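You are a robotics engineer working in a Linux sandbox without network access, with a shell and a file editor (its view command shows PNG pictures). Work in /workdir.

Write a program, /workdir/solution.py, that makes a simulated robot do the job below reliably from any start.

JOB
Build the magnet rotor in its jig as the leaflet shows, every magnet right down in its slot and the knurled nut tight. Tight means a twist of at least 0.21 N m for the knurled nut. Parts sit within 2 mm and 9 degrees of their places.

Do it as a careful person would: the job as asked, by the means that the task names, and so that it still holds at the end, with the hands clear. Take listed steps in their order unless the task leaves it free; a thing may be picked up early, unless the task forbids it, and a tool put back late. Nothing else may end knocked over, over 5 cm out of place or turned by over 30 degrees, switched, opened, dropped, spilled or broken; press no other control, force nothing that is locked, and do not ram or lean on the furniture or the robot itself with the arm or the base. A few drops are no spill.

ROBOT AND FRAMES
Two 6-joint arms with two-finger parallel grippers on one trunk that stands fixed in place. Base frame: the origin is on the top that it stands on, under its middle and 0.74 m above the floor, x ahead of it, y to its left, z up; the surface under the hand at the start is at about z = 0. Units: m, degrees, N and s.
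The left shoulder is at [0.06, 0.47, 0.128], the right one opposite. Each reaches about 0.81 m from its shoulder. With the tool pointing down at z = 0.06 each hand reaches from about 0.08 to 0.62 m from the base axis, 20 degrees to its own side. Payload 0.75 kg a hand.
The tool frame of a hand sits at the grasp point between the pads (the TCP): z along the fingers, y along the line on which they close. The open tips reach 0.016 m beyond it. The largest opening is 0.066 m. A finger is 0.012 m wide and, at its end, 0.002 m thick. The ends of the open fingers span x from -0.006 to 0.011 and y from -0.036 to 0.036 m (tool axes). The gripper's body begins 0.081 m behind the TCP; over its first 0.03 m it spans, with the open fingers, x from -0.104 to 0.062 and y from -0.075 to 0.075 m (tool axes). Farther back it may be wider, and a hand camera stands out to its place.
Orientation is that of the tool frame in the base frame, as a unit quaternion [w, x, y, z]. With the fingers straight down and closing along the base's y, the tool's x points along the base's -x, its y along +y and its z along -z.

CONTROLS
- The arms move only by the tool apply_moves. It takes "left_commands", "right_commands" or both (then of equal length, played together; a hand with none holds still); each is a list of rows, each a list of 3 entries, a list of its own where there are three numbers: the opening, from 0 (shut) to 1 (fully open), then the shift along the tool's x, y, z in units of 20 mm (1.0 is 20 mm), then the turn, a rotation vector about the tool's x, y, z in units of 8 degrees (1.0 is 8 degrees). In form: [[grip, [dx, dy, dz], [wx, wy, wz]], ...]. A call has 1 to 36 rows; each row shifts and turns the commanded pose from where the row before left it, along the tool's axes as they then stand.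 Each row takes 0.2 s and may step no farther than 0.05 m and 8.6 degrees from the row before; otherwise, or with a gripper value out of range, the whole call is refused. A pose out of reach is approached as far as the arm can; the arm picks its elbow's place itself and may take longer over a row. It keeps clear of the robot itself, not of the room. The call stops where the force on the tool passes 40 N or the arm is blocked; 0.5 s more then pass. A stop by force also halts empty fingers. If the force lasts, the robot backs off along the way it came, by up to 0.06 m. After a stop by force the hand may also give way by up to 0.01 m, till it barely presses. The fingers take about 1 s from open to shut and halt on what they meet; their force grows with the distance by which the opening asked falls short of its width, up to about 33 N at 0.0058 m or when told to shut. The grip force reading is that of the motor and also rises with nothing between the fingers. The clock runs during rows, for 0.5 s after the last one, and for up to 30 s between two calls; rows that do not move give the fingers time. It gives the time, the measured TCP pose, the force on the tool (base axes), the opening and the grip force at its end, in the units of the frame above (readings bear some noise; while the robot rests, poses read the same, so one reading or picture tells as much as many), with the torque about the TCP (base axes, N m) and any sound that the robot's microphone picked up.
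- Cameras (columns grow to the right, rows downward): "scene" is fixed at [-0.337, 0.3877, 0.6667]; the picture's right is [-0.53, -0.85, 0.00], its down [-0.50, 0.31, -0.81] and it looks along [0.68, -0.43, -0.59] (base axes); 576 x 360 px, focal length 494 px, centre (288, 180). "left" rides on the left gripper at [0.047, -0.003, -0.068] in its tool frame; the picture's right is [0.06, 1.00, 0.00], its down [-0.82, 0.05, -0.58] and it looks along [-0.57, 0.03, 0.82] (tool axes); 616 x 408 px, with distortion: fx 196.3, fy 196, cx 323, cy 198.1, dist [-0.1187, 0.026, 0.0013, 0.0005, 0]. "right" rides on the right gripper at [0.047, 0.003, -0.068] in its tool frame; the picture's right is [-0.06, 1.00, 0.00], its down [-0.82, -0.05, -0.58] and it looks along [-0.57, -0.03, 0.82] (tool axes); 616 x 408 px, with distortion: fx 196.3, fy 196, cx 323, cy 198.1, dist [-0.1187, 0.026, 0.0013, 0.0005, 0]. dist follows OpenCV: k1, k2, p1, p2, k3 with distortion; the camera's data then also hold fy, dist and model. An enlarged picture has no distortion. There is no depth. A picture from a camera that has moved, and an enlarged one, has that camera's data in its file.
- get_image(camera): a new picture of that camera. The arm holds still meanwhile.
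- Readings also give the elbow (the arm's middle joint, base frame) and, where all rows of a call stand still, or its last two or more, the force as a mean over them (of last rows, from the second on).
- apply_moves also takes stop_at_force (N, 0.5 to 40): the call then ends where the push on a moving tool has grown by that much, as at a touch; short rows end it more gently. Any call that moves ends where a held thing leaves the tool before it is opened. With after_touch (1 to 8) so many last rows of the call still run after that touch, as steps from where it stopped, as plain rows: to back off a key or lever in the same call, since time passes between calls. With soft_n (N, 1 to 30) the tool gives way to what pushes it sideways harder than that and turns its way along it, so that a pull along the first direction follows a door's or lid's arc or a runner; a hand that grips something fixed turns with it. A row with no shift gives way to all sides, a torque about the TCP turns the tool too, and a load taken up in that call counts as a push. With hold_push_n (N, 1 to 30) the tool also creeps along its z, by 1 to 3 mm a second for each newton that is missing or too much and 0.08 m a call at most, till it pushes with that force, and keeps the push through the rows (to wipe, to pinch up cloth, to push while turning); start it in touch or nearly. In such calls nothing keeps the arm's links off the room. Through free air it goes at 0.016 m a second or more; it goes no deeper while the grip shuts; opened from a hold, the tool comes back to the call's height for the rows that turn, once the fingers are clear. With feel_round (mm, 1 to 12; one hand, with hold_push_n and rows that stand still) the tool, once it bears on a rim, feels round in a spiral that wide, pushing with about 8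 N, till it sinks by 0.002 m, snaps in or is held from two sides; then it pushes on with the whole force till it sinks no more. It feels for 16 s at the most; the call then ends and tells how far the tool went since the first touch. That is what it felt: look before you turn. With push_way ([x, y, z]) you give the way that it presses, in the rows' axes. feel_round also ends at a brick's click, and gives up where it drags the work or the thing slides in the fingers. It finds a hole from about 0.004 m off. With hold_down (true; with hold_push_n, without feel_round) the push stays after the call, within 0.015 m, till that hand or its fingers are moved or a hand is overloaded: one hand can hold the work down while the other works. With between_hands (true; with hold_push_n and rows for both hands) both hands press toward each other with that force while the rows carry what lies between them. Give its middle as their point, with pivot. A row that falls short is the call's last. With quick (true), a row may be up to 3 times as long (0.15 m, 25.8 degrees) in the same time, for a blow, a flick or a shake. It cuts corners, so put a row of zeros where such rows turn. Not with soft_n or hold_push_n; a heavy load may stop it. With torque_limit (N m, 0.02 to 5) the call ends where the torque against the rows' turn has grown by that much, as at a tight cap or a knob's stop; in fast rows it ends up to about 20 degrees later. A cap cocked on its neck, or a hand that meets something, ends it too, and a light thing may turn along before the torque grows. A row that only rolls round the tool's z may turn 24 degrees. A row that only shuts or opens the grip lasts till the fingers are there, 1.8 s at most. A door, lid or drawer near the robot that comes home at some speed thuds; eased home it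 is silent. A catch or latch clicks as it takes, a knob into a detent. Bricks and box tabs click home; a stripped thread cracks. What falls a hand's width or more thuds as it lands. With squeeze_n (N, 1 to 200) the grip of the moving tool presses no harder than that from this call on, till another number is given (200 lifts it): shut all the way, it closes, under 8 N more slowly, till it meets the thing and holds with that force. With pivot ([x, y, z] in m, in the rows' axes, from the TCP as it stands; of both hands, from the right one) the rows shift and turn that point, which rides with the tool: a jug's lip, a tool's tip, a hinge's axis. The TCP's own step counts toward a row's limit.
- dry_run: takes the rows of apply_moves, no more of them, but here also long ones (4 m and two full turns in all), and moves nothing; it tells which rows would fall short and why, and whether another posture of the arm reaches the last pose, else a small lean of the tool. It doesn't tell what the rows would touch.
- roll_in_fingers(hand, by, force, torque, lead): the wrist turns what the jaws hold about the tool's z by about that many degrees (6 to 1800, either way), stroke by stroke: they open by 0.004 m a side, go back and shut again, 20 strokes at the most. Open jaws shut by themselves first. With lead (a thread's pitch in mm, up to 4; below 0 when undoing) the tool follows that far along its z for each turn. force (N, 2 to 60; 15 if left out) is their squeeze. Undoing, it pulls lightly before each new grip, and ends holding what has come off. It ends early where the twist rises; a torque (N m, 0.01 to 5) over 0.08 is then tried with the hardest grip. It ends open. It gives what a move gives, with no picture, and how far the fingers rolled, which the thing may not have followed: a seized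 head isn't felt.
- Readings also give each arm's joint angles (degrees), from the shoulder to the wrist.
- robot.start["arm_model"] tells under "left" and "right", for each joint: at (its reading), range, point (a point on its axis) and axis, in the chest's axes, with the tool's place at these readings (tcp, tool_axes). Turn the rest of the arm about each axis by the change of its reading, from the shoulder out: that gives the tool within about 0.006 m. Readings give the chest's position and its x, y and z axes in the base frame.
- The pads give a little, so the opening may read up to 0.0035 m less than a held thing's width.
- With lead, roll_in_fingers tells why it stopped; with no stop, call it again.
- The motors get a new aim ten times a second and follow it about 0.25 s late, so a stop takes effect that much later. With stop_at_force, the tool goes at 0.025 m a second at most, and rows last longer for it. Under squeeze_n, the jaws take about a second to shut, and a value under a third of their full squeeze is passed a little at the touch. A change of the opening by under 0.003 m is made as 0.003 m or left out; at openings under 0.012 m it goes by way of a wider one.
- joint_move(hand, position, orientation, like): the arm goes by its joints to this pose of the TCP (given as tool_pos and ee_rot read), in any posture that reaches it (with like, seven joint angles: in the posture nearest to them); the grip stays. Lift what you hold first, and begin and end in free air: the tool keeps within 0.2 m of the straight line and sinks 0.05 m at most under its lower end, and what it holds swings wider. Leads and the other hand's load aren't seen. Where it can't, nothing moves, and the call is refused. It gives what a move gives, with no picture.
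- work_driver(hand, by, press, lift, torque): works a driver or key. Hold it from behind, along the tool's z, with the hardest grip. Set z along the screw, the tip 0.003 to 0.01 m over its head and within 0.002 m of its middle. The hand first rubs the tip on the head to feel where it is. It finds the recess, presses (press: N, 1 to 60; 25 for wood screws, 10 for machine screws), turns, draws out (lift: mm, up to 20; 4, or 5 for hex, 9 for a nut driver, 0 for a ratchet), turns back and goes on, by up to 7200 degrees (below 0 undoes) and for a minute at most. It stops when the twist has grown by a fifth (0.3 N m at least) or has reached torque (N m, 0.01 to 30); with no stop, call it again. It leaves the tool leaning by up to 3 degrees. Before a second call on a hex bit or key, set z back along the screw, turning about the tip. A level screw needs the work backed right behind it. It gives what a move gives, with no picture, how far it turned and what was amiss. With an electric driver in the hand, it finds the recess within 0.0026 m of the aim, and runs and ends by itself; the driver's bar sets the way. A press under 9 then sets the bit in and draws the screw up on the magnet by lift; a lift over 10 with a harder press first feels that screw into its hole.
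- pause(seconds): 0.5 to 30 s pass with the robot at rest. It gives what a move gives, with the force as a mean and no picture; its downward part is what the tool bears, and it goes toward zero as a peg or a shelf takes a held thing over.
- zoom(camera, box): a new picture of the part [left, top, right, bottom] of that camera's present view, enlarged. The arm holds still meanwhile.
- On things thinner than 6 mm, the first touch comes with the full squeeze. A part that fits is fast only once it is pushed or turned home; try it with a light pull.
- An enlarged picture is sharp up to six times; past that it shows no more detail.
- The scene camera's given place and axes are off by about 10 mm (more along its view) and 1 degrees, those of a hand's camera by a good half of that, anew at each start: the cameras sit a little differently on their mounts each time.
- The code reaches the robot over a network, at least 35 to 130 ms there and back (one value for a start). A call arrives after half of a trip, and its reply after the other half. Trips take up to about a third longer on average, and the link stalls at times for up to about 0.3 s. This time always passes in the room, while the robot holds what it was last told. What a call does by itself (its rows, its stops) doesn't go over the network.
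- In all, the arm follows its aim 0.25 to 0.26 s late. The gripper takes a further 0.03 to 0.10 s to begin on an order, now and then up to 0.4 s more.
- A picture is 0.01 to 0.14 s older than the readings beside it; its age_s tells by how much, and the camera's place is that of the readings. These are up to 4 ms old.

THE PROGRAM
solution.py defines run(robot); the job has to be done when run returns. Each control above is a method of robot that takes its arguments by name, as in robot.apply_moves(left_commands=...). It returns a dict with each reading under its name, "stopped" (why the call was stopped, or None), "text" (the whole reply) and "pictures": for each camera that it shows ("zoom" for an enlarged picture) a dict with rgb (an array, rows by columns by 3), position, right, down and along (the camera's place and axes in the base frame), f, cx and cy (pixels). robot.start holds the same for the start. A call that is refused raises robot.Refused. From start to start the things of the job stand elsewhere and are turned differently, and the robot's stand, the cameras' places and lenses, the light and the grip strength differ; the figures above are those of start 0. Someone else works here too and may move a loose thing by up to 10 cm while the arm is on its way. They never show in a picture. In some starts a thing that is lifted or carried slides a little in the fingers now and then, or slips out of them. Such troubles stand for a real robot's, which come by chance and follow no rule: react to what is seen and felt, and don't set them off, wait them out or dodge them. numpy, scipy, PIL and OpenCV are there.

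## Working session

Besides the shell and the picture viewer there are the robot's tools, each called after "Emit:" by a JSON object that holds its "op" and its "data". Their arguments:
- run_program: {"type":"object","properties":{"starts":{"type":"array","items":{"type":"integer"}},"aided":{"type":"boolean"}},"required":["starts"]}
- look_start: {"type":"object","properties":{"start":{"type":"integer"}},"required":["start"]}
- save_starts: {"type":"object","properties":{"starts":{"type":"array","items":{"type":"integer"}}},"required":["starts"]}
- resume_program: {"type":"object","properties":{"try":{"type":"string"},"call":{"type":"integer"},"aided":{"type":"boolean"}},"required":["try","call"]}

Start 0 reads:
time: 0.0
left_tool_pos: [0.3688, 0.1982, 0.2191]
left_ee_rot: [-0.004, 0.001, 1.0, 0.004]
left_ft_force: [0.4, -1.1, 0.6]
left_moment: [0.03, 0.02, -0.03]
left_gripper_width: 0.0661
left_grip_force: 0.1
left_joint angles: [41.4, 10.6, 0.0, 78.1, 0.0, 92.0, 41.3]
left_elbow: [0.1451, 0.3949, 0.412]
right_tool_pos: [0.3274, -0.1348, 0.219]
right_ee_rot: [-0.004, 0.0, 1.0, -0.005]
right_ft_force: [0.3, -0.2, -0.4]
right_moment: [0.01, -0.02, -0.04]
right_gripper_width: 0.0661
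right_grip_force: 0.0
right_joint angles: [51.4, 14.3, 0.0, 72.9, 0.1, 93.5, 51.4]
right_elbow: [0.142, -0.3669, 0.4038]
chest position: [-0.0, 0.0, 0.1281]
chest axes: [[1.0, -0.0002, 0.0], [0.0002, 1.0, 0.0], [0.0, 0.0, 1.0]]
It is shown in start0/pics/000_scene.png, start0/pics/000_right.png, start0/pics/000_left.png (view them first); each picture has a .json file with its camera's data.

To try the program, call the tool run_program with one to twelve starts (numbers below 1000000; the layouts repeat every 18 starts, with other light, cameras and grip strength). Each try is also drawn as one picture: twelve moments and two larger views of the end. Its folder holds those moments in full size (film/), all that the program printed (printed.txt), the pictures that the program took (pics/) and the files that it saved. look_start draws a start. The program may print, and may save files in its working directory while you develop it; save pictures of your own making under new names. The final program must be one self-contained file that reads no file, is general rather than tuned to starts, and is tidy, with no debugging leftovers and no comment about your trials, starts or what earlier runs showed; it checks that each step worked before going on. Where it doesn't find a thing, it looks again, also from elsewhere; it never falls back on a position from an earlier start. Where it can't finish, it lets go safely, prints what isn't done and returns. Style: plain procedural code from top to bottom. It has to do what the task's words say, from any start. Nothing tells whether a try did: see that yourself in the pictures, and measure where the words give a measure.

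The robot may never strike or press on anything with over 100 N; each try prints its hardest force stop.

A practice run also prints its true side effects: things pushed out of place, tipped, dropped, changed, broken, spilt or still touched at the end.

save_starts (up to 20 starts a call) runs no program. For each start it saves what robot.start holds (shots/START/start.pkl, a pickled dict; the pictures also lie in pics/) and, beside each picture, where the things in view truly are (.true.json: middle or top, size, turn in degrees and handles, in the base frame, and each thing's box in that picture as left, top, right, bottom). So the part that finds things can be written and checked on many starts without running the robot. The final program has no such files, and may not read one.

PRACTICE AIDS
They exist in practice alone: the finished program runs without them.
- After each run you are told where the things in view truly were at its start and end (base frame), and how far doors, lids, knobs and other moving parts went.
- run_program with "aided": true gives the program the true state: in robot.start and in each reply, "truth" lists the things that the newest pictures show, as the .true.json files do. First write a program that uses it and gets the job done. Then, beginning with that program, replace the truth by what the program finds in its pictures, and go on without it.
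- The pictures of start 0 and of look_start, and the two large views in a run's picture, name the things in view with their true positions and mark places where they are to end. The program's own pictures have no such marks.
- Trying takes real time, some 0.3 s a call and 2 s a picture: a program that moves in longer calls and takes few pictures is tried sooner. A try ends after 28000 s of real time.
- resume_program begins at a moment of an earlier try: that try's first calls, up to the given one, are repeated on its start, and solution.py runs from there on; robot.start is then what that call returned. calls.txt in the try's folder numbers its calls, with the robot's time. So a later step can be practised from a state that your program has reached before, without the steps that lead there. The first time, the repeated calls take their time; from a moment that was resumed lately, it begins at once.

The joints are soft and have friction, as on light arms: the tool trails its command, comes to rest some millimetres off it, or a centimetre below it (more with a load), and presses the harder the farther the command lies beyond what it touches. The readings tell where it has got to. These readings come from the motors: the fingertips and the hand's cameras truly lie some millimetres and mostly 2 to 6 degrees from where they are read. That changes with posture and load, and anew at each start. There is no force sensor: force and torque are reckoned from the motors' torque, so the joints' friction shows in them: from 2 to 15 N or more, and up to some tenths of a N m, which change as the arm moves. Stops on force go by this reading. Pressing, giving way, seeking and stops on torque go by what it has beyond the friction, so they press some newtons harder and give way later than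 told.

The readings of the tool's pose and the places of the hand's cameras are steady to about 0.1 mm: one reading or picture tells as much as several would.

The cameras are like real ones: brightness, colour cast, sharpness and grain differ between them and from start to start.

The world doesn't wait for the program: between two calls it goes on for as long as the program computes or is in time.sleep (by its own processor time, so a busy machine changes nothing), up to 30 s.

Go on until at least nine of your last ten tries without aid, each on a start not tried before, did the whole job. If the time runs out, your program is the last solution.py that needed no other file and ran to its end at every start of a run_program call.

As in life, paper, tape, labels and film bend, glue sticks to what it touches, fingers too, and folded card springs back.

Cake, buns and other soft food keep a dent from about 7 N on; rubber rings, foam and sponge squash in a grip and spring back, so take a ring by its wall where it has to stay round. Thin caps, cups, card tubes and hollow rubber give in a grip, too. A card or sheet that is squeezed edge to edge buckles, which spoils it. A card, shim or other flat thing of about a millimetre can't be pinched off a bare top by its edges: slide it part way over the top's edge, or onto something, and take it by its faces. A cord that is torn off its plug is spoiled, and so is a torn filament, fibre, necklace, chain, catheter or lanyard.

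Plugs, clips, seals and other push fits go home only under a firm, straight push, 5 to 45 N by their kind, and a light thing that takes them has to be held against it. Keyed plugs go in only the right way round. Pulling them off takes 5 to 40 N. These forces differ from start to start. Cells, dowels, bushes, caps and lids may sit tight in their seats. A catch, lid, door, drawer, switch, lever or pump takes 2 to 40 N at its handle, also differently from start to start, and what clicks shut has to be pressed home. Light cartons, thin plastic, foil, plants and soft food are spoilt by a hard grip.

```bash
cd /workdir; ls -laR . | head -60; cat start0/pics/*.json; nproc; free -g; python3 --version
```

```text
.:
total 16
drwxr-xr-x  4 agent agent 4096 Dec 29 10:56 .
drwxr-xr-x 22 root  root  4096 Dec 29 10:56 ..
drwxr-xr-x  2 agent agent 4096 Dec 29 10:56 pics
drwxr-xr-x  3 agent agent 4096 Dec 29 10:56 start0

./pics:
total 8
drwxr-xr-x 2 agent agent 4096 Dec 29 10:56 .
drwxr-xr-x 4 agent agent 4096 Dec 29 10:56 ..

./start0:
total 12
drwxr-xr-x 3 agent agent 4096 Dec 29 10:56 .
drwxr-xr-x 4 agent agent 4096 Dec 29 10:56 ..
drwxr-xr-x 2 agent agent 4096 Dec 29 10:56 pics

./start0/pics:
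total 1080
drwxr-xr-x 2 agent agent   4096 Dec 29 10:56 .
drwxr-xr-x 3 agent agent   4096 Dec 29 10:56 ..
-rw-r--r-- 1 agent agent    275 Jan  1  1970 000_left.json
-rw-r--r-- 1 agent agent 350869 Jan  1  1970 000_left.png
-rw-r--r-- 1 agent agent    276 Jan  1  1970 000_right.json
-rw-r--r-- 1 agent agent 380605 Jan  1  1970 000_right.png
-rw-r--r-- 1 agent agent    198 Jan  1  1970 000_scene.json
-rw-r--r-- 1 agent agent 351610 Jan  1  1970 000_scene.png
{"position": [0.3223, 0.1944, 0.2881], "right": [-0.0572, 0.9983, 0.0087], "down": [0.8218, 0.0422, 0.5682], "along": [0.5668, 0.0397, -0.8228], "f": 196.3, "cx": 323.0, "cy": 198.1, "fy": 196.0, "dist": [-0.1187, 0.026, 0.0013, 0.0005, 0], "model": "radial", "age_s": 0.045}{"position": [0.2818, -0.1295, 0.2878], "right": [0.061, 0.9981, -0.0098], "down": [0.822, -0.0447, 0.5678], "along": [0.5663, -0.0427, -0.8231], "f": 196.3, "cx": 323.0, "cy": 198.1, "fy": 196.0, "dist": [-0.1187, 0.026, 0.0013, 0.0005, 0], "model": "radial", "age_s": 0.029}{"position": [-0.337, 0.3877, 0.6667], "right": [-0.5338, -0.8456, 0.0], "down": [-0.498, 0.3144, -0.8082], "along": [0.6834, -0.4314, -0.5889], "f": 494.5, "cx": 288.0, "cy": 180.0, "age_s": 0.014}2
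               total        used        free      shared  buff/cache   available
Mem:               3           0           3           0           0           3
Swap:              0           0           0
Python 3.13.15
```

View /workdir/start0/pics/000_scene.png

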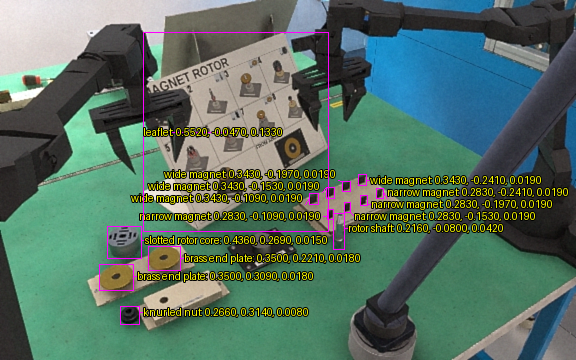

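View /workdir/start0/pics/000_right.png

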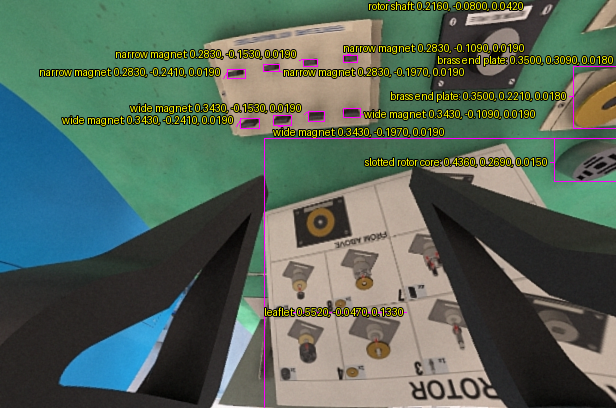

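View /workdir/start0/pics/000_left.png

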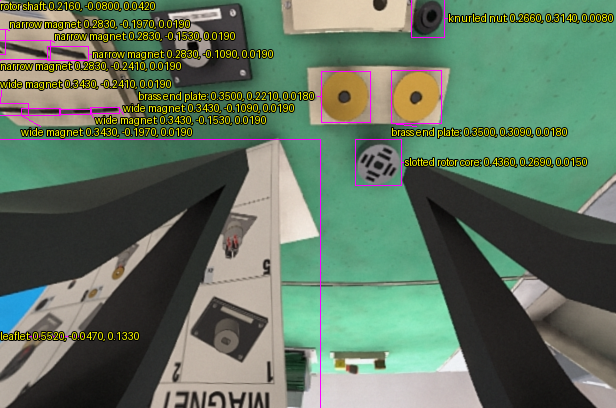

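```bash
cd /workdir; cat > solution.py <<'EOF'
import numpy as np
from PIL import Image
def run(robot):
    s=robot.start
    for k,v in s.items():
        if k!='pictures': print(k, v)
    print(dir(robot))
    def z(cam,box,name):
        r=robot.zoom(camera=cam,box=box)
        p=r['pictures']['zoom']
        print(name,{k:v for k,v in p.items() if k!='rgb'},p['rgb'].shape, r.keys())
        print(r['text'])
    z('scene',[140,25,340,235],'leaf')
    z('scene',[140,50,240,140],'leaf')
    z('scene',[220,40,320,130],'leaf')
    z('scene',[150,120,250,210],'leaf')
    z('scene',[230,100,330,190],'leaf')
    z('scene',[80,210,230,330],'parts')
    z('scene',[220,160,400,290],'parts')
    z('right',[260,150,560,408],'leaf')
    z('right',[280,190,380,260],'leaf')
    z('right',[200,10,390,140],'tray')
    z('left',[290,0,460,200],'tray')
    z('left',[345,130,415,195],'core')
    z('left',[150,0,270,100],'jig')
EOF
```

```text
(no output)
```

Emit:
{"op": "run_program", "data": {"starts": [0], "aided": true}}

```text
start 0: the program ran to its end; ended at 2 s after 13 calls; force stops 0; side effects: none; picture: runs/001_start0/film.png
truly, at the start (base frame, m): rotor shaft middle [0.216, -0.08, 0.042], turned -101.0 degrees; brass end plate middle [0.35, 0.309, 0.018], turned -90.0 degrees; brass end plate middle [0.35, 0.221, 0.018], turned -90.0 degrees; slotted rotor core middle [0.436, 0.269, 0.015], turned -115.0 degrees; wide magnet middle [0.343, -0.109, 0.019], turned -90.0 degrees; wide magnet middle [0.343, -0.153, 0.019], turned -90.0 degrees; wide magnet middle [0.343, -0.197, 0.019], turned -90.0 degrees; wide magnet middle [0.343, -0.241, 0.019], turned -90.0 degrees; narrow magnet middle [0.283, -0.109, 0.019], turned -90.0 degrees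; narrow magnet middle [0.283, -0.153, 0.019], turned -90.0 degrees; narrow magnet middle [0.283, -0.197, 0.019], turned -90.0 degrees; narrow magnet middle [0.283, -0.241, 0.019], turned -90.0 degrees; knurled nut middle [0.266, 0.314, 0.008], turned 48.0 degrees; leaflet middle [0.552, -0.047, 0.133], turned -74.0 degrees
truly, at the end (base frame, m): rotor shaft middle [0.216, -0.08, 0.042], turned -101.0 degrees; brass end plate middle [0.35, 0.309, 0.018], turned -90.0 degrees; brass end plate middle [0.35, 0.221, 0.018], turned -90.0 degrees; slotted rotor core middle [0.436, 0.269, 0.015], turned -115.0 degrees; wide magnet middle [0.343, -0.109, 0.019], turned -90.0 degrees; wide magnet middle [0.343, -0.153, 0.019], turned -90.0 degrees; wide magnet middle [0.343, -0.197, 0.019], turned -90.0 degrees; wide magnet middle [0.343, -0.241, 0.019], turned -90.0 degrees; narrow magnet middle [0.283, -0.109, 0.019], turned -90.0 degrees; narrow magnet middle [0.283, -0.153, 0.019], turned -90.0 degrees; narrow magnet middle [0.283, -0.197, 0.019], turned -90.0 degrees; narrow magnet middle [0.283, -0.241, 0.019], turned -90.0 degrees; knurled nut middle [0.266, 0.314, 0.008], turned 48.0 degrees; leaflet middle [0.552, -0.047, 0.133], turned -74.0 degrees
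 has an f, cx and cy of its own', 'truth', 'pictures'])
2.77 times; it has an f, cx and cy of its own
leaf {'position': array([ 0.2817, -0.1294,  0.2879]), 'right': array([ 0.0608,  0.9981, -0.0097]), 'down': array([ 0.8224, -0.0446,  0.5672]), 'along': array([ 0.5657, -0.0425, -0.8235]), 'f': 272.7, 'cx': 168.2, 'cy': 77.9, 'age_s': 0.02} (411, 616, 3) dict_keys(['stopped', 'text', '1.39 times; it has an f, cx and cy of its own', 'truth', 'pictures'])
1.39 times; it has an f, cx and cy of its own
leaf {'position': array([ 0.2817, -0.1294,  0.288 ]), 'right': array([ 0.0608,  0.9981, -0.0097]), 'down': array([ 0.8224, -0.0447,  0.5672]), 'along': array([ 0.5657, -0.0425, -0.8235]), 'f': 1129.7, 'cx': 266.4, 'cy': 46.9, 'age_s': 0.017} (411, 616, 3) dict_keys(['stopped', 'text', '5.75 times; it has an f, cx and cy of its own', 'truth', 'pictures'])
5.75 times; it has an f, cx and cy of its own
tray {'position': array([ 0.2817, -0.1294,  0.288 ]), 'right': array([ 0.0608,  0.9981, -0.0097]), 'down': array([ 0.8224, -0.0447,  0.5672]), 'along': array([ 0.5657, -0.0425, -0.8235]), 'f': 509.2, 'cx': 394.0, 'cy': 563.8, 'age_s': 0.024} (411, 616, 3) dict_keys(['stopped', 'text', '2.59 times; it has an f, cx and cy of its own', 'truth', 'pictures'])
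2.59 times; it has an f, cx and cy of its own
tray {'position': array([0.3224, 0.1946, 0.2882]), 'right': array([-0.0573,  0.9983,  0.0095]), 'down': array([0.8214, 0.0417, 0.5687]), 'along': array([ 0.5674,  0.0405, -0.8224]), 'f': 347.4, 'cx': 201.0, 'cy': 407.2, 'age_s': 0.037} (411, 616, 3) dict_keys(['stopped', 'text', '1.77 times; it has an f, cx and cy of its own', 'truth', 'pictures'])
1.77 times; it has an f, cx and cy of its own
core {'position': array([0.3224, 0.1946, 0.2882]), 'right': array([-0.0573,  0.9983,  0.0095]), 'down': array([0.8214, 0.0417, 0.5688]), 'along': array([ 0.5674,  0.0405, -0.8224]), 'f': 1183.8, 'cx': -47.4, 'cy': 429.5, 'age_s': 0.034} (411, 616, 3) dict_keys(['stopped', 'text', '6.03 times; it has an f, cx and cy of its own', 'truth', 'pictures'])
6.03 times; it has an f, cx and cy of its own
jig {'position': array([0.3224, 0.1946, 0.2882]), 'right': array([-0.0573,  0.9983,  0.0095]), 'down': array([0.8214, 0.0417, 0.5688]), 'along': array([ 0.5674,  0.0405, -0.8224]), 'f': 626.6, 'cx': 717.1, 'cy': 737.4, 'age_s': 0.031} (411, 616, 3) dict_keys(['stopped', 'text', '3.19 times; it has an f, cx and cy of its own', 'truth', 'pictures'])
3.19 times; it has an f, cx and cy of its own
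```

Emit:
{"op": "save_starts", "data": {"starts": [0,1,2,3,4,5,6,7,8,9,10,11,12,13,14,15,16,17]}}

```text
shots/0: start.pkl, pics/000_scene.true.json, pics/000_right.true.json, pics/000_left.true.json
shots/1: start.pkl, pics/000_scene.true.json, pics/000_right.true.json, pics/000_left.true.json
shots/2: start.pkl, pics/000_scene.true.json, pics/000_right.true.json, pics/000_left.true.json
shots/3: start.pkl, pics/000_scene.true.json, pics/000_right.true.json, pics/000_left.true.json
shots/4: start.pkl, pics/000_scene.true.json, pics/000_right.true.json, pics/000_left.true.json
shots/5: start.pkl, pics/000_scene.true.json, pics/000_right.true.json, pics/000_left.true.json
shots/6: start.pkl, pics/000_scene.true.json, pics/000_right.true.json, pics/000_left.true.json
shots/7: start.pkl, pics/000_scene.true.json, pics/000_right.true.json, pics/000_left.true.json
shots/8: start.pkl, pics/000_scene.true.json, pics/000_right.true.json, pics/000_left.true.json
shots/9: start.pkl, pics/000_scene.true.json, pics/000_right.true.json, pics/000_left.true.json
shots/10: start.pkl, pics/000_scene.true.json, pics/000_right.true.json, pics/000_left.true.json
shots/11: start.pkl, pics/000_scene.true.json, pics/000_right.true.json, pics/000_left.true.json
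shots/12: start.pkl, pics/000_scene.true.json, pics/000_right.true.json, pics/000_left.true.json
shots/13: start.pkl, pics/000_scene.true.json, pics/000_right.true.json, pics/000_left.true.json
shots/14: start.pkl, pics/000_scene.true.json, pics/000_right.true.json, pics/000_left.true.json
shots/15: start.pkl, pics/000_scene.true.json, pics/000_right.true.json, pics/000_left.true.json
shots/16: start.pkl, pics/000_scene.true.json, pics/000_right.true.json, pics/000_left.true.json
shots/17: start.pkl, pics/000_scene.true.json, pics/000_right.true.json, pics/000_left.true.json
```

```bash
cd /workdir; ls -R runs/001_start0 | head -80; head -c 9000 runs/001_start0/printed.txt; cat runs/001_start0/calls.txt; cat shots/0/pics/000_scene.true.json
```

```text
runs/001_start0:
calls.txt
film
film.png
pics
printed.txt
solution.py

runs/001_start0/film:
00_0s.png
01_0s.png
02_0s.png
03_0s.png
04_0s.png
05_0s.png
06_2s.png
07_2s.png
08_2s.png
09_2s.png
10_2s.png
11_2s.png

runs/001_start0/pics:
000_left.json
000_left.png
000_right.json
000_right.png
000_scene.json
000_scene.png
001_zoom.json
001_zoom.png
002_zoom.json
002_zoom.png
003_zoom.json
003_zoom.png
004_zoom.json
004_zoom.png
005_zoom.json
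005_zoom.png
006_zoom.json
006_zoom.png
007_zoom.json
007_zoom.png
008_zoom.json
008_zoom.png
009_zoom.json
009_zoom.png
010_zoom.json
010_zoom.png
011_zoom.json
011_zoom.png
012_zoom.json
012_zoom.png
013_zoom.json
013_zoom.png
stopped None
text time: 0.0
left_tool_pos: [0.3688, 0.1982, 0.2191]
left_ee_rot: [-0.004, 0.001, 1.0, 0.004]
left_ft_force: [0.4, -1.1, 0.6]
left_moment: [0.03, 0.02, -0.03]
left_gripper_width: 0.0661
left_grip_force: 0.1
left_joint angles: [41.4, 10.6, 0.0, 78.1, 0.0, 92.0, 41.3]
left_elbow: [0.1451, 0.3949, 0.412]
right_tool_pos: [0.3274, -0.1348, 0.219]
right_ee_rot: [-0.004, 0.0, 1.0, -0.005]
right_ft_force: [0.3, -0.2, -0.4]
right_moment: [0.01, -0.02, -0.04]
right_gripper_width: 0.0661
right_grip_force: 0.0
right_joint angles: [51.4, 14.3, 0.0, 72.9, 0.1, 93.5, 51.4]
right_elbow: [0.142, -0.3669, 0.4038]
chest position: [-0.0, 0.0, 0.1281]
chest axes: [[1.0, -0.0002, 0.0], [0.0002, 1.0, 0.0], [0.0, 0.0, 1.0]]
time 0.0
left_tool_pos [0.3688, 0.1982, 0.2191]
left_ee_rot [-0.004, 0.001, 1.0, 0.004]
left_ft_force [0.4, -1.1, 0.6]
left_moment [0.03, 0.02, -0.03]
left_gripper_width 0.0661
left_grip_force 0.1
left_joint angles [41.4, 10.6, 0.0, 78.1, 0.0, 92.0, 41.3]
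left_elbow [0.1451, 0.3949, 0.412]
right_tool_pos [0.3274, -0.1348, 0.219]
right_ee_rot [-0.004, 0.0, 1.0, -0.005]
right_ft_force [0.3, -0.2, -0.4]
right_moment [0.01, -0.02, -0.04]
right_gripper_width 0.0661
right_grip_force 0.0
right_joint angles [51.4, 14.3, 0.0, 72.9, 0.1, 93.5, 51.4]
right_elbow [0.142, -0.3669, 0.4038]
chest position [-0.0, 0.0, 0.1281]
chest axes [[1.0, -0.0002, 0.0], [0.0002, 1.0, 0.0], [0.0, 0.0, 1.0]]
truth [{'name': 'rotor shaft', 'centre': [0.216, -0.08, 0.042], 'size': [0.022, 0.022, 0.084], 'yaw': -101.0, 'tilt': 0, 'foot_top_z': [0.0, 0.084]}, {'name': 'brass end plate', 'centre': [0.35, 0.309, 0.018], 'size': [0.058, 0.058, 0.004], 'yaw': -90.0, 'tilt': 0, 'foot_top_z': [0.016, 0.02]}, {'name': 'brass end plate', 'centre': [0.35, 0.221, 0.018], 'size': [0.058, 0.058, 0.004], 'yaw': -90.0, 'tilt': 0, 'foot_top_z': [0.016, 0.02]}, {'name': 'slotted rotor core', 'centre': [0.436, 0.269, 0.015], 'size': [0.058, 0.058, 0.03], 'yaw': -115.0, 'tilt': 0, 'foot_top_z': [0.0, 0.03]}, {'name': 'wide magnet', 'centre': [0.343, -0.109, 0.019], 'size': [0.019, 0.005, 0.03], 'yaw': -90.0, 'tilt': 0, 'foot_top_z': [0.004, 0.034]}, {'name': 'wide magnet', 'centre': [0.343, -0.153, 0.019], 'size': [0.019, 0.005, 0.03], 'yaw': -90.0, 'tilt': 0, 'foot_top_z': [0.004, 0.034]}, {'name': 'wide magnet', 'centre': [0.343, -0.197, 0.019], 'size': [0.019, 0.005, 0.03], 'yaw': -90.0, 'tilt': 0, 'foot_top_z': [0.004, 0.034]}, {'name': 'wide magnet', 'centre': [0.343, -0.241, 0.019], 'size': [0.019, 0.005, 0.03], 'yaw': -90.0, 'tilt': 0, 'foot_top_z': [0.004, 0.034]}, {'name': 'narrow magnet', 'centre': [0.283, -0.109, 0.019], 'size': [0.013, 0.005, 0.03], 'yaw': -90.0, 'tilt': 0, 'foot_top_z': [0.004, 0.034]}, {'name': 'narrow magnet', 'centre': [0.283, -0.153, 0.019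], 'size': [0.013, 0.005, 0.03], 'yaw': -90.0, 'tilt': 0, 'foot_top_z': [0.004, 0.034]}, {'name': 'narrow magnet', 'centre': [0.283, -0.197, 0.019], 'size': [0.013, 0.005, 0.03], 'yaw': -90.0, 'tilt': 0, 'foot_top_z': [0.004, 0.034]}, {'name': 'narrow magnet', 'centre': [0.283, -0.241, 0.019], 'size': [0.013, 0.005, 0.03], 'yaw': -90.0, 'tilt': 0, 'foot_top_z': [0.004, 0.034]}, {'name': 'knurled nut', 'centre': [0.266, 0.314, 0.008], 'size': [0.03, 0.03, 0.016], 'yaw': 48.0, 'tilt': 180, 'foot_top_z': [0.0, 0.016]}, {'name': 'leaflet', 'centre': [0.552, -0.047, 0.133], 'size': [0.42, 0.193, 0.265], 'yaw': -74.0, 'tilt': 0, 'foot_top_z': [0.0, 0.265]}]
arm_model {'left': {'at': [41.39, 10.6, 0.01, 78.09, -0.01, 91.99, 41.25], 'range': [[-175.0, 175.0], [-104.0, 70.0], [0.0, 0.0], [2.0, 178.0], [-175.0, 175.0], [-105.0, 126.0], [-175.0, 175.0]], 'point': [[0.06, 0.47, -0.048], [0.06, 0.47, 0.0], [0.06, 0.47, 0.0], [0.1453, 0.3948, 0.284], [0.2953, 0.2626, 0.2885], [0.3704, 0.1965, 0.2908], [0.3694, 0.1973, 0.1861]], 'axis': [[0.0, 0.0, -1.0], [0.6612, 0.7503, 0.0], [0.0, 0.0, 0.0], [0.6612, 0.7503, 0.0], [-0.7501, 0.661, -0.0228], [0.6611, 0.7503, 0.0001], [0.0088, -0.0079, 0.9999]], 'slides': [False, False, False, False, False, False, False], 'tcp': [0.3687, 0.1981, 0.0911], 'tool_axes': [[-1.0, 0.0015, 0.008], [0.0016, 1.0, 0.0079], [-0.008, 0.0079, -0.9999]]}, 'right': {'at': [51.4, 14.29, 0.0, 72.94, 0.08, 93.53, 51.38], 'range': [[-175.0, 175.0], [-104.0, 70.0], [0.0, 0.0], [2.0, 178.0], [-175.0, 175.0], [-105.0, 126.0], [-175.0, 175.0]], 'point': [[0.06, -0.47, -0.048], [0.06, -0.47, 0.0], [0.06, -0.47, 0.0], [0.1422, -0.367, 0.276], [0.2668, -0.2109, 0.2857], [0.3291, -0.1328, 0.2905], [0.3282, -0.1338, 0.1858]], 'axis': [[0.0, 0.0, 1.0], [-0.7816, 0.6238, 0.0], [0.0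, 0.0, 0.0], [-0.7816, 0.6238, 0.0], [0.6231, 0.7807, 0.0482], [-0.7816, 0.6238, 0.0013], [-0.0093, -0.0096, -0.9999]], 'slides': [False, False, False, False, False, False, False], 'tcp': [0.3273, -0.1347, 0.0908], 'tool_axes': [[-1.0, 0.0003, 0.0085], [0.0002, 1.0, -0.0096], [-0.0085, -0.0096, -0.9999]]}}
['Refused', '__class__', '__delattr__', '__dict__', '__dir__', '__doc__', '__eq__', '__firstlineno__', '__format__', '__ge__', '__getattr__', '__getattribute__', '__getstate__', '__gt__', '__hash__', '__init__', '__init_subclass__', '__le__', '__lt__', '__module__', '__ne__', '__new__', '__reduce__', '__reduce_ex__', '__repr__', '__setattr__', '__sizeof__', '__static_attributes__', '__str__', '__subclasshook__', '__weakref__', '_answer', '_n', 'start']
leaf {'position': array([-0.337 ,  0.3877,  0.6667]), 'right': array([-0.5338, -0.8456,  0.    ]), 'down': array([-0.498 ,  0.3144, -0.8082]), 'along': array([ 0.6834, -0.4314, -0.5889]), 'f': 847.8, 'cx': 370.3, 'cy': 265.7, 'age_s': 0.015} (360, 576, 3) dict_keys(['stopped', 'text', '1.71 times; it has an f, cx and cy of its own', 'truth', 'pictures'])
1.71 times; it has an f, cx and cy of its own
leaf {'position': array([-0.337 ,  0.3877,  0.6667]), 'right': array([-0.5338, -0.8456,  0.    ]), 'down': array([-0.498 ,  0.3144, -0.8082]), 'along': array([ 0.6834, -0.4314, -0.5889]), 'f': 1978.2, 'cx': 680.0, 'cy': 520.0, 'age_s': 0.045} (360, 576, 3) dict_keys(['stopped', 'text', '4.00 times; it has an f, cx and cy of its own', 'truth', 'pictures'])
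4.00 times; it has an f, cx and cy of its own
leaf {'position': array([-0.337 ,  0.3877,  0.6667]), 'right': array([-0.5338, -0.8456,  0.    ]), 'down': array([-0.498 ,  0.3144, -0.8082]), 'along': array([ 0.6834, -0.4314, -0.5889]), 'f': 1978.2, 'cx': 360.0, 'cy': 560.0, 'age_s': 0.042} (360, 576, 3) dict_keys(['stopped', 'text', '4.00 times; it has an f, cx and cy of its own', 'truth', 'pictures'])
4.00 times; it has an f, cx and cy of its own
leaf {'position': array([-0.337 ,  0.3877,  0.6667]), 'right': array([-0.5338, -0.8456,  0.    ]), 'down': array([-0.498 ,  0.3144, -0.8082]), 'along': array([ 0.6834, -0.4314, -0.5889]), 'f': 1978.2, 'cx': 640.0, 'cy': 240.0, 'age_s': 0.039} (360, 576, 3) dict_keys(['stopped', 'text', '4.00 times; it has an f, cx and cy of its own', 'truth', 'pictures'])
4.00 times; it has an f, cx and cy of its own
leaf {'position': array([-0.337 ,  0.3877,  0.6667]), 'right': array([-0.5338, -0.8456,  0.    ]), 'down': array([-0.498 ,  0.3144, -0.8082]), 'along': array([ 0.6834, -0.4314, -0.5889]), 'f': 1978.2, 'cx': 320.0, 'cy': 320.0, 'age_s': 0.036} (360, 576, 3) dict_keys(['stopped', 'text', '4.00 times; it has an f, cx and cy of its own', 'truth', 'pictures'])
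4.00 times; it has an f, cx and cy of its own
parts {'position': array([-0.337 ,  0.3877,  0.6667]), 'right': array([-0.5338, -0.8456,  0.    ]), 'down': array([-0.498 ,  0.3144, -0.8082]), 'along': array([ 0.6834, -0.4314, -0.5889]), 'f': 1483.6, 'cx': 687.0, 'cy': -90.0, 'age_s': 0.044} (360, 576, 3) dict_keys(['stopped', 'text', '3.00 times; it has an f, cx and cy of its own', 'truth', 'pictures'])
3.00 times; it has an f, cx and cy of its own
parts {'position': array([-0.337 ,  0.3877,  0.6667]), 'right': array([-0.5338, -0.8456,  0.    ]), 'down': array([-0.498 ,  0.3144, -0.8082]), 'along': array([ 0.6834, -0.4314, -0.5889]), 'f': 1369.5, 'cx': 227.1, 'cy': 55.4, 'age_s': 0.041} (360, 576, 3) dict_keys(['stopped', 'text', '2.77 times; it has an f, cx and cy of its own', 'truth', 'pictures'])
2.77 times; it has an f, cx and cy of its own
leaf {'position': array([ 0.2817, -0.1294,  0.2879]), 'right': array([ 0.0608,  0.9981, -0.0097]), 'down': array([ 0.8224, -0.0446,  0.5672]), 'along': array([ 0.5657, -0.0425, -0.8235]), 'f': 272.7, 'cx': 168.2, 'cy': 77.9, 'age_s': 0.02} (411, 616, 3) dict_keys(['stopped', 'text', '1.39 times; it has an f, cx and cy of its own', 'truth', 'pictures'])
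1.39 times; it has an f, cx and cy of its own
leaf {'position': array([ 0.2817, -0.1294,  0.288 ]), 'right': array([ 0.0608,  0.9981, -0.0097]), 'down': array([ 0.8224, -0.0447,  0.5672]), 'along': array([ 0.5657, -0.0425, -0.8235]), 'f': 1129.7, 'cx': 266.4, 'cy': 46.9, 'age_s': 0.017} (411, 616, 3) dict_keys(['stopped', 'text', '5.75 times; it has an f, cx and cy of its own', 'truth', 'pictures'])
5.75 times; it has an f, cx and cy of its own
tray {'position': a1 0.1 s zoom
2 0.2 s zoom
3 0.4 s zoom
4 0.5 s zoom
5 0.6 s zoom
6 0.8 s zoom
7 0.9 s zoom
8 1.0 s zoom
9 1.1 s zoom
10 1.3 s zoom
11 1.4 s zoom
12 1.6 s zoom
13 1.7 s zoom
{"time_s": 0.0, "things": [{"name": "rotor shaft", "centre": [0.216, -0.08, 0.042], "size": [0.022, 0.022, 0.084], "yaw": -101.0, "tilt": 0, "foot_top_z": [0.0, 0.084], "box": [333, 213, 344, 249]}, {"name": "brass end plate", "centre": [0.35, 0.309, 0.018], "size": [0.058, 0.058, 0.004], "yaw": -90.0, "tilt": 0, "foot_top_z": [0.016, 0.02], "box": [99, 264, 133, 290]}, {"name": "brass end plate", "centre": [0.35, 0.221, 0.018], "size": [0.058, 0.058, 0.004], "yaw": -90.0, "tilt": 0, "foot_top_z": [0.016, 0.02], "box": [148, 246, 180, 270]}, {"name": "slotted rotor core", "centre": [0.436, 0.269, 0.015], "size": [0.058, 0.058, 0.03], "yaw": -115.0, "tilt": 0, "foot_top_z": [0.0, 0.03], "box": [107, 226, 141, 258]}, {"name": "wide magnet", "centre": [0.343, -0.109, 0.019], "size": [0.019, 0.005, 0.03], "yaw": -90.0, "tilt": 0, "foot_top_z": [0.004, 0.034], "box": [309, 193, 318, 204]}, {"name": "wide magnet", "centre": [0.343, -0.153, 0.019], "size": [0.019, 0.005, 0.03], "yaw": -90.0, "tilt": 0, "foot_top_z": [0.004, 0.034], "box": [326, 187, 334, 198]}, {"name": "wide magnet", "centre": [0.343, -0.197, 0.019], "size": [0.019, 0.005, 0.03], "yaw":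 -90.0, "tilt": 0, "foot_top_z": [0.004, 0.034], "box": [342, 181, 350, 191]}, {"name": "wide magnet", "centre": [0.343, -0.241, 0.019], "size": [0.019, 0.005, 0.03], "yaw": -90.0, "tilt": 0, "foot_top_z": [0.004, 0.034], "box": [358, 174, 366, 185]}, {"name": "narrow magnet", "centre": [0.283, -0.109, 0.019], "size": [0.013, 0.005, 0.03], "yaw": -90.0, "tilt": 0, "foot_top_z": [0.004, 0.034], "box": [327, 209, 333, 219]}, {"name": "narrow magnet", "centre": [0.283, -0.153, 0.019], "size": [0.013, 0.005, 0.03], "yaw": -90.0, "tilt": 0, "foot_top_z": [0.004, 0.034], "box": [344, 202, 350, 212]}, {"name": "narrow magnet", "centre": [0.283, -0.197, 0.019], "size": [0.013, 0.005, 0.03], "yaw": -90.0, "tilt": 0, "foot_top_z": [0.004, 0.034], "box": [360, 195, 367, 205]}, {"name": "narrow magnet", "centre": [0.283, -0.241, 0.019], "size": [0.013, 0.005, 0.03], "yaw": -90.0, "tilt": 0, "foot_top_z": [0.004, 0.034], "box": [376, 188, 383, 198]}, {"name": "knurled nut", "centre": [0.266, 0.314, 0.008], "size": [0.03, 0.03, 0.016], "yaw": 48.0, "tilt": 180, "foot_top_z": [0.0, 0.016], "box": [120, 306, 139, 324]}, {"name": "leaflet", "centre": [0.552, -0.047, 0.133], "size": [0.42, 0.193, 0.265], "yaw": -74.0, "tilt": 0, "foot_top_z": [0.0, 0.265], "box": [143, 32, 328, 231]}]}
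```

View /workdir/runs/001_start0/pics/001_zoom.png

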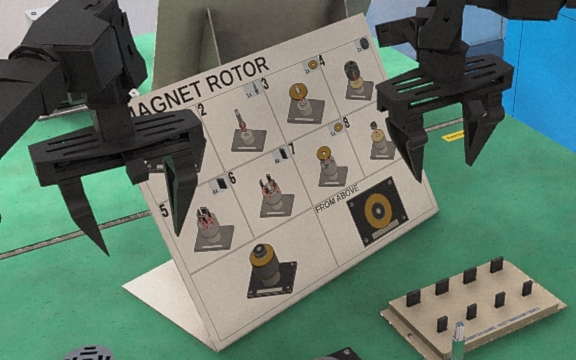

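```bash
cd /workdir; cat > mont.py <<'EOF'
import sys
from PIL import Image, ImageDraw
def mont(files,out,cols=2,scale=1.0):
    ims=[Image.open(f).convert('RGB') for f in files]
    ims=[i.resize((int(i.width*scale),int(i.height*scale)),Image.LANCZOS) for i in ims]
    w=max(i.width for i in ims);h=max(i.height for i in ims)
    rows=(len(ims)+cols-1)//cols
    M=Image.new('RGB',(w*cols,h*rows))
    for k,i in enumerate(ims):
        M.paste(i,((k%cols)*w,(k//cols)*h))
        ImageDraw.Draw(M).text(((k%cols)*w+3,(k//cols)*h+3),'/'.join(files[k].split('/')[-3:]),fill=(255,255,0))
    M.save(out)
if __name__=='__main__':
    mont(sys.argv[4:],sys.argv[1],int(sys.argv[2]),float(sys.argv[3]))
EOF
P=runs/001_start0/pics; python3 mont.py m1.png 2 1.3 $P/00{2,3,4,5}_zoom.png; python3 mont.py m2.png 2 1.2 $P/0{06,07,08,09}_zoom.png;  python3 mont.py m3.png 2 1.2 $P/0{10,11,12,13}_zoom.png
```

```text
(no output)
```

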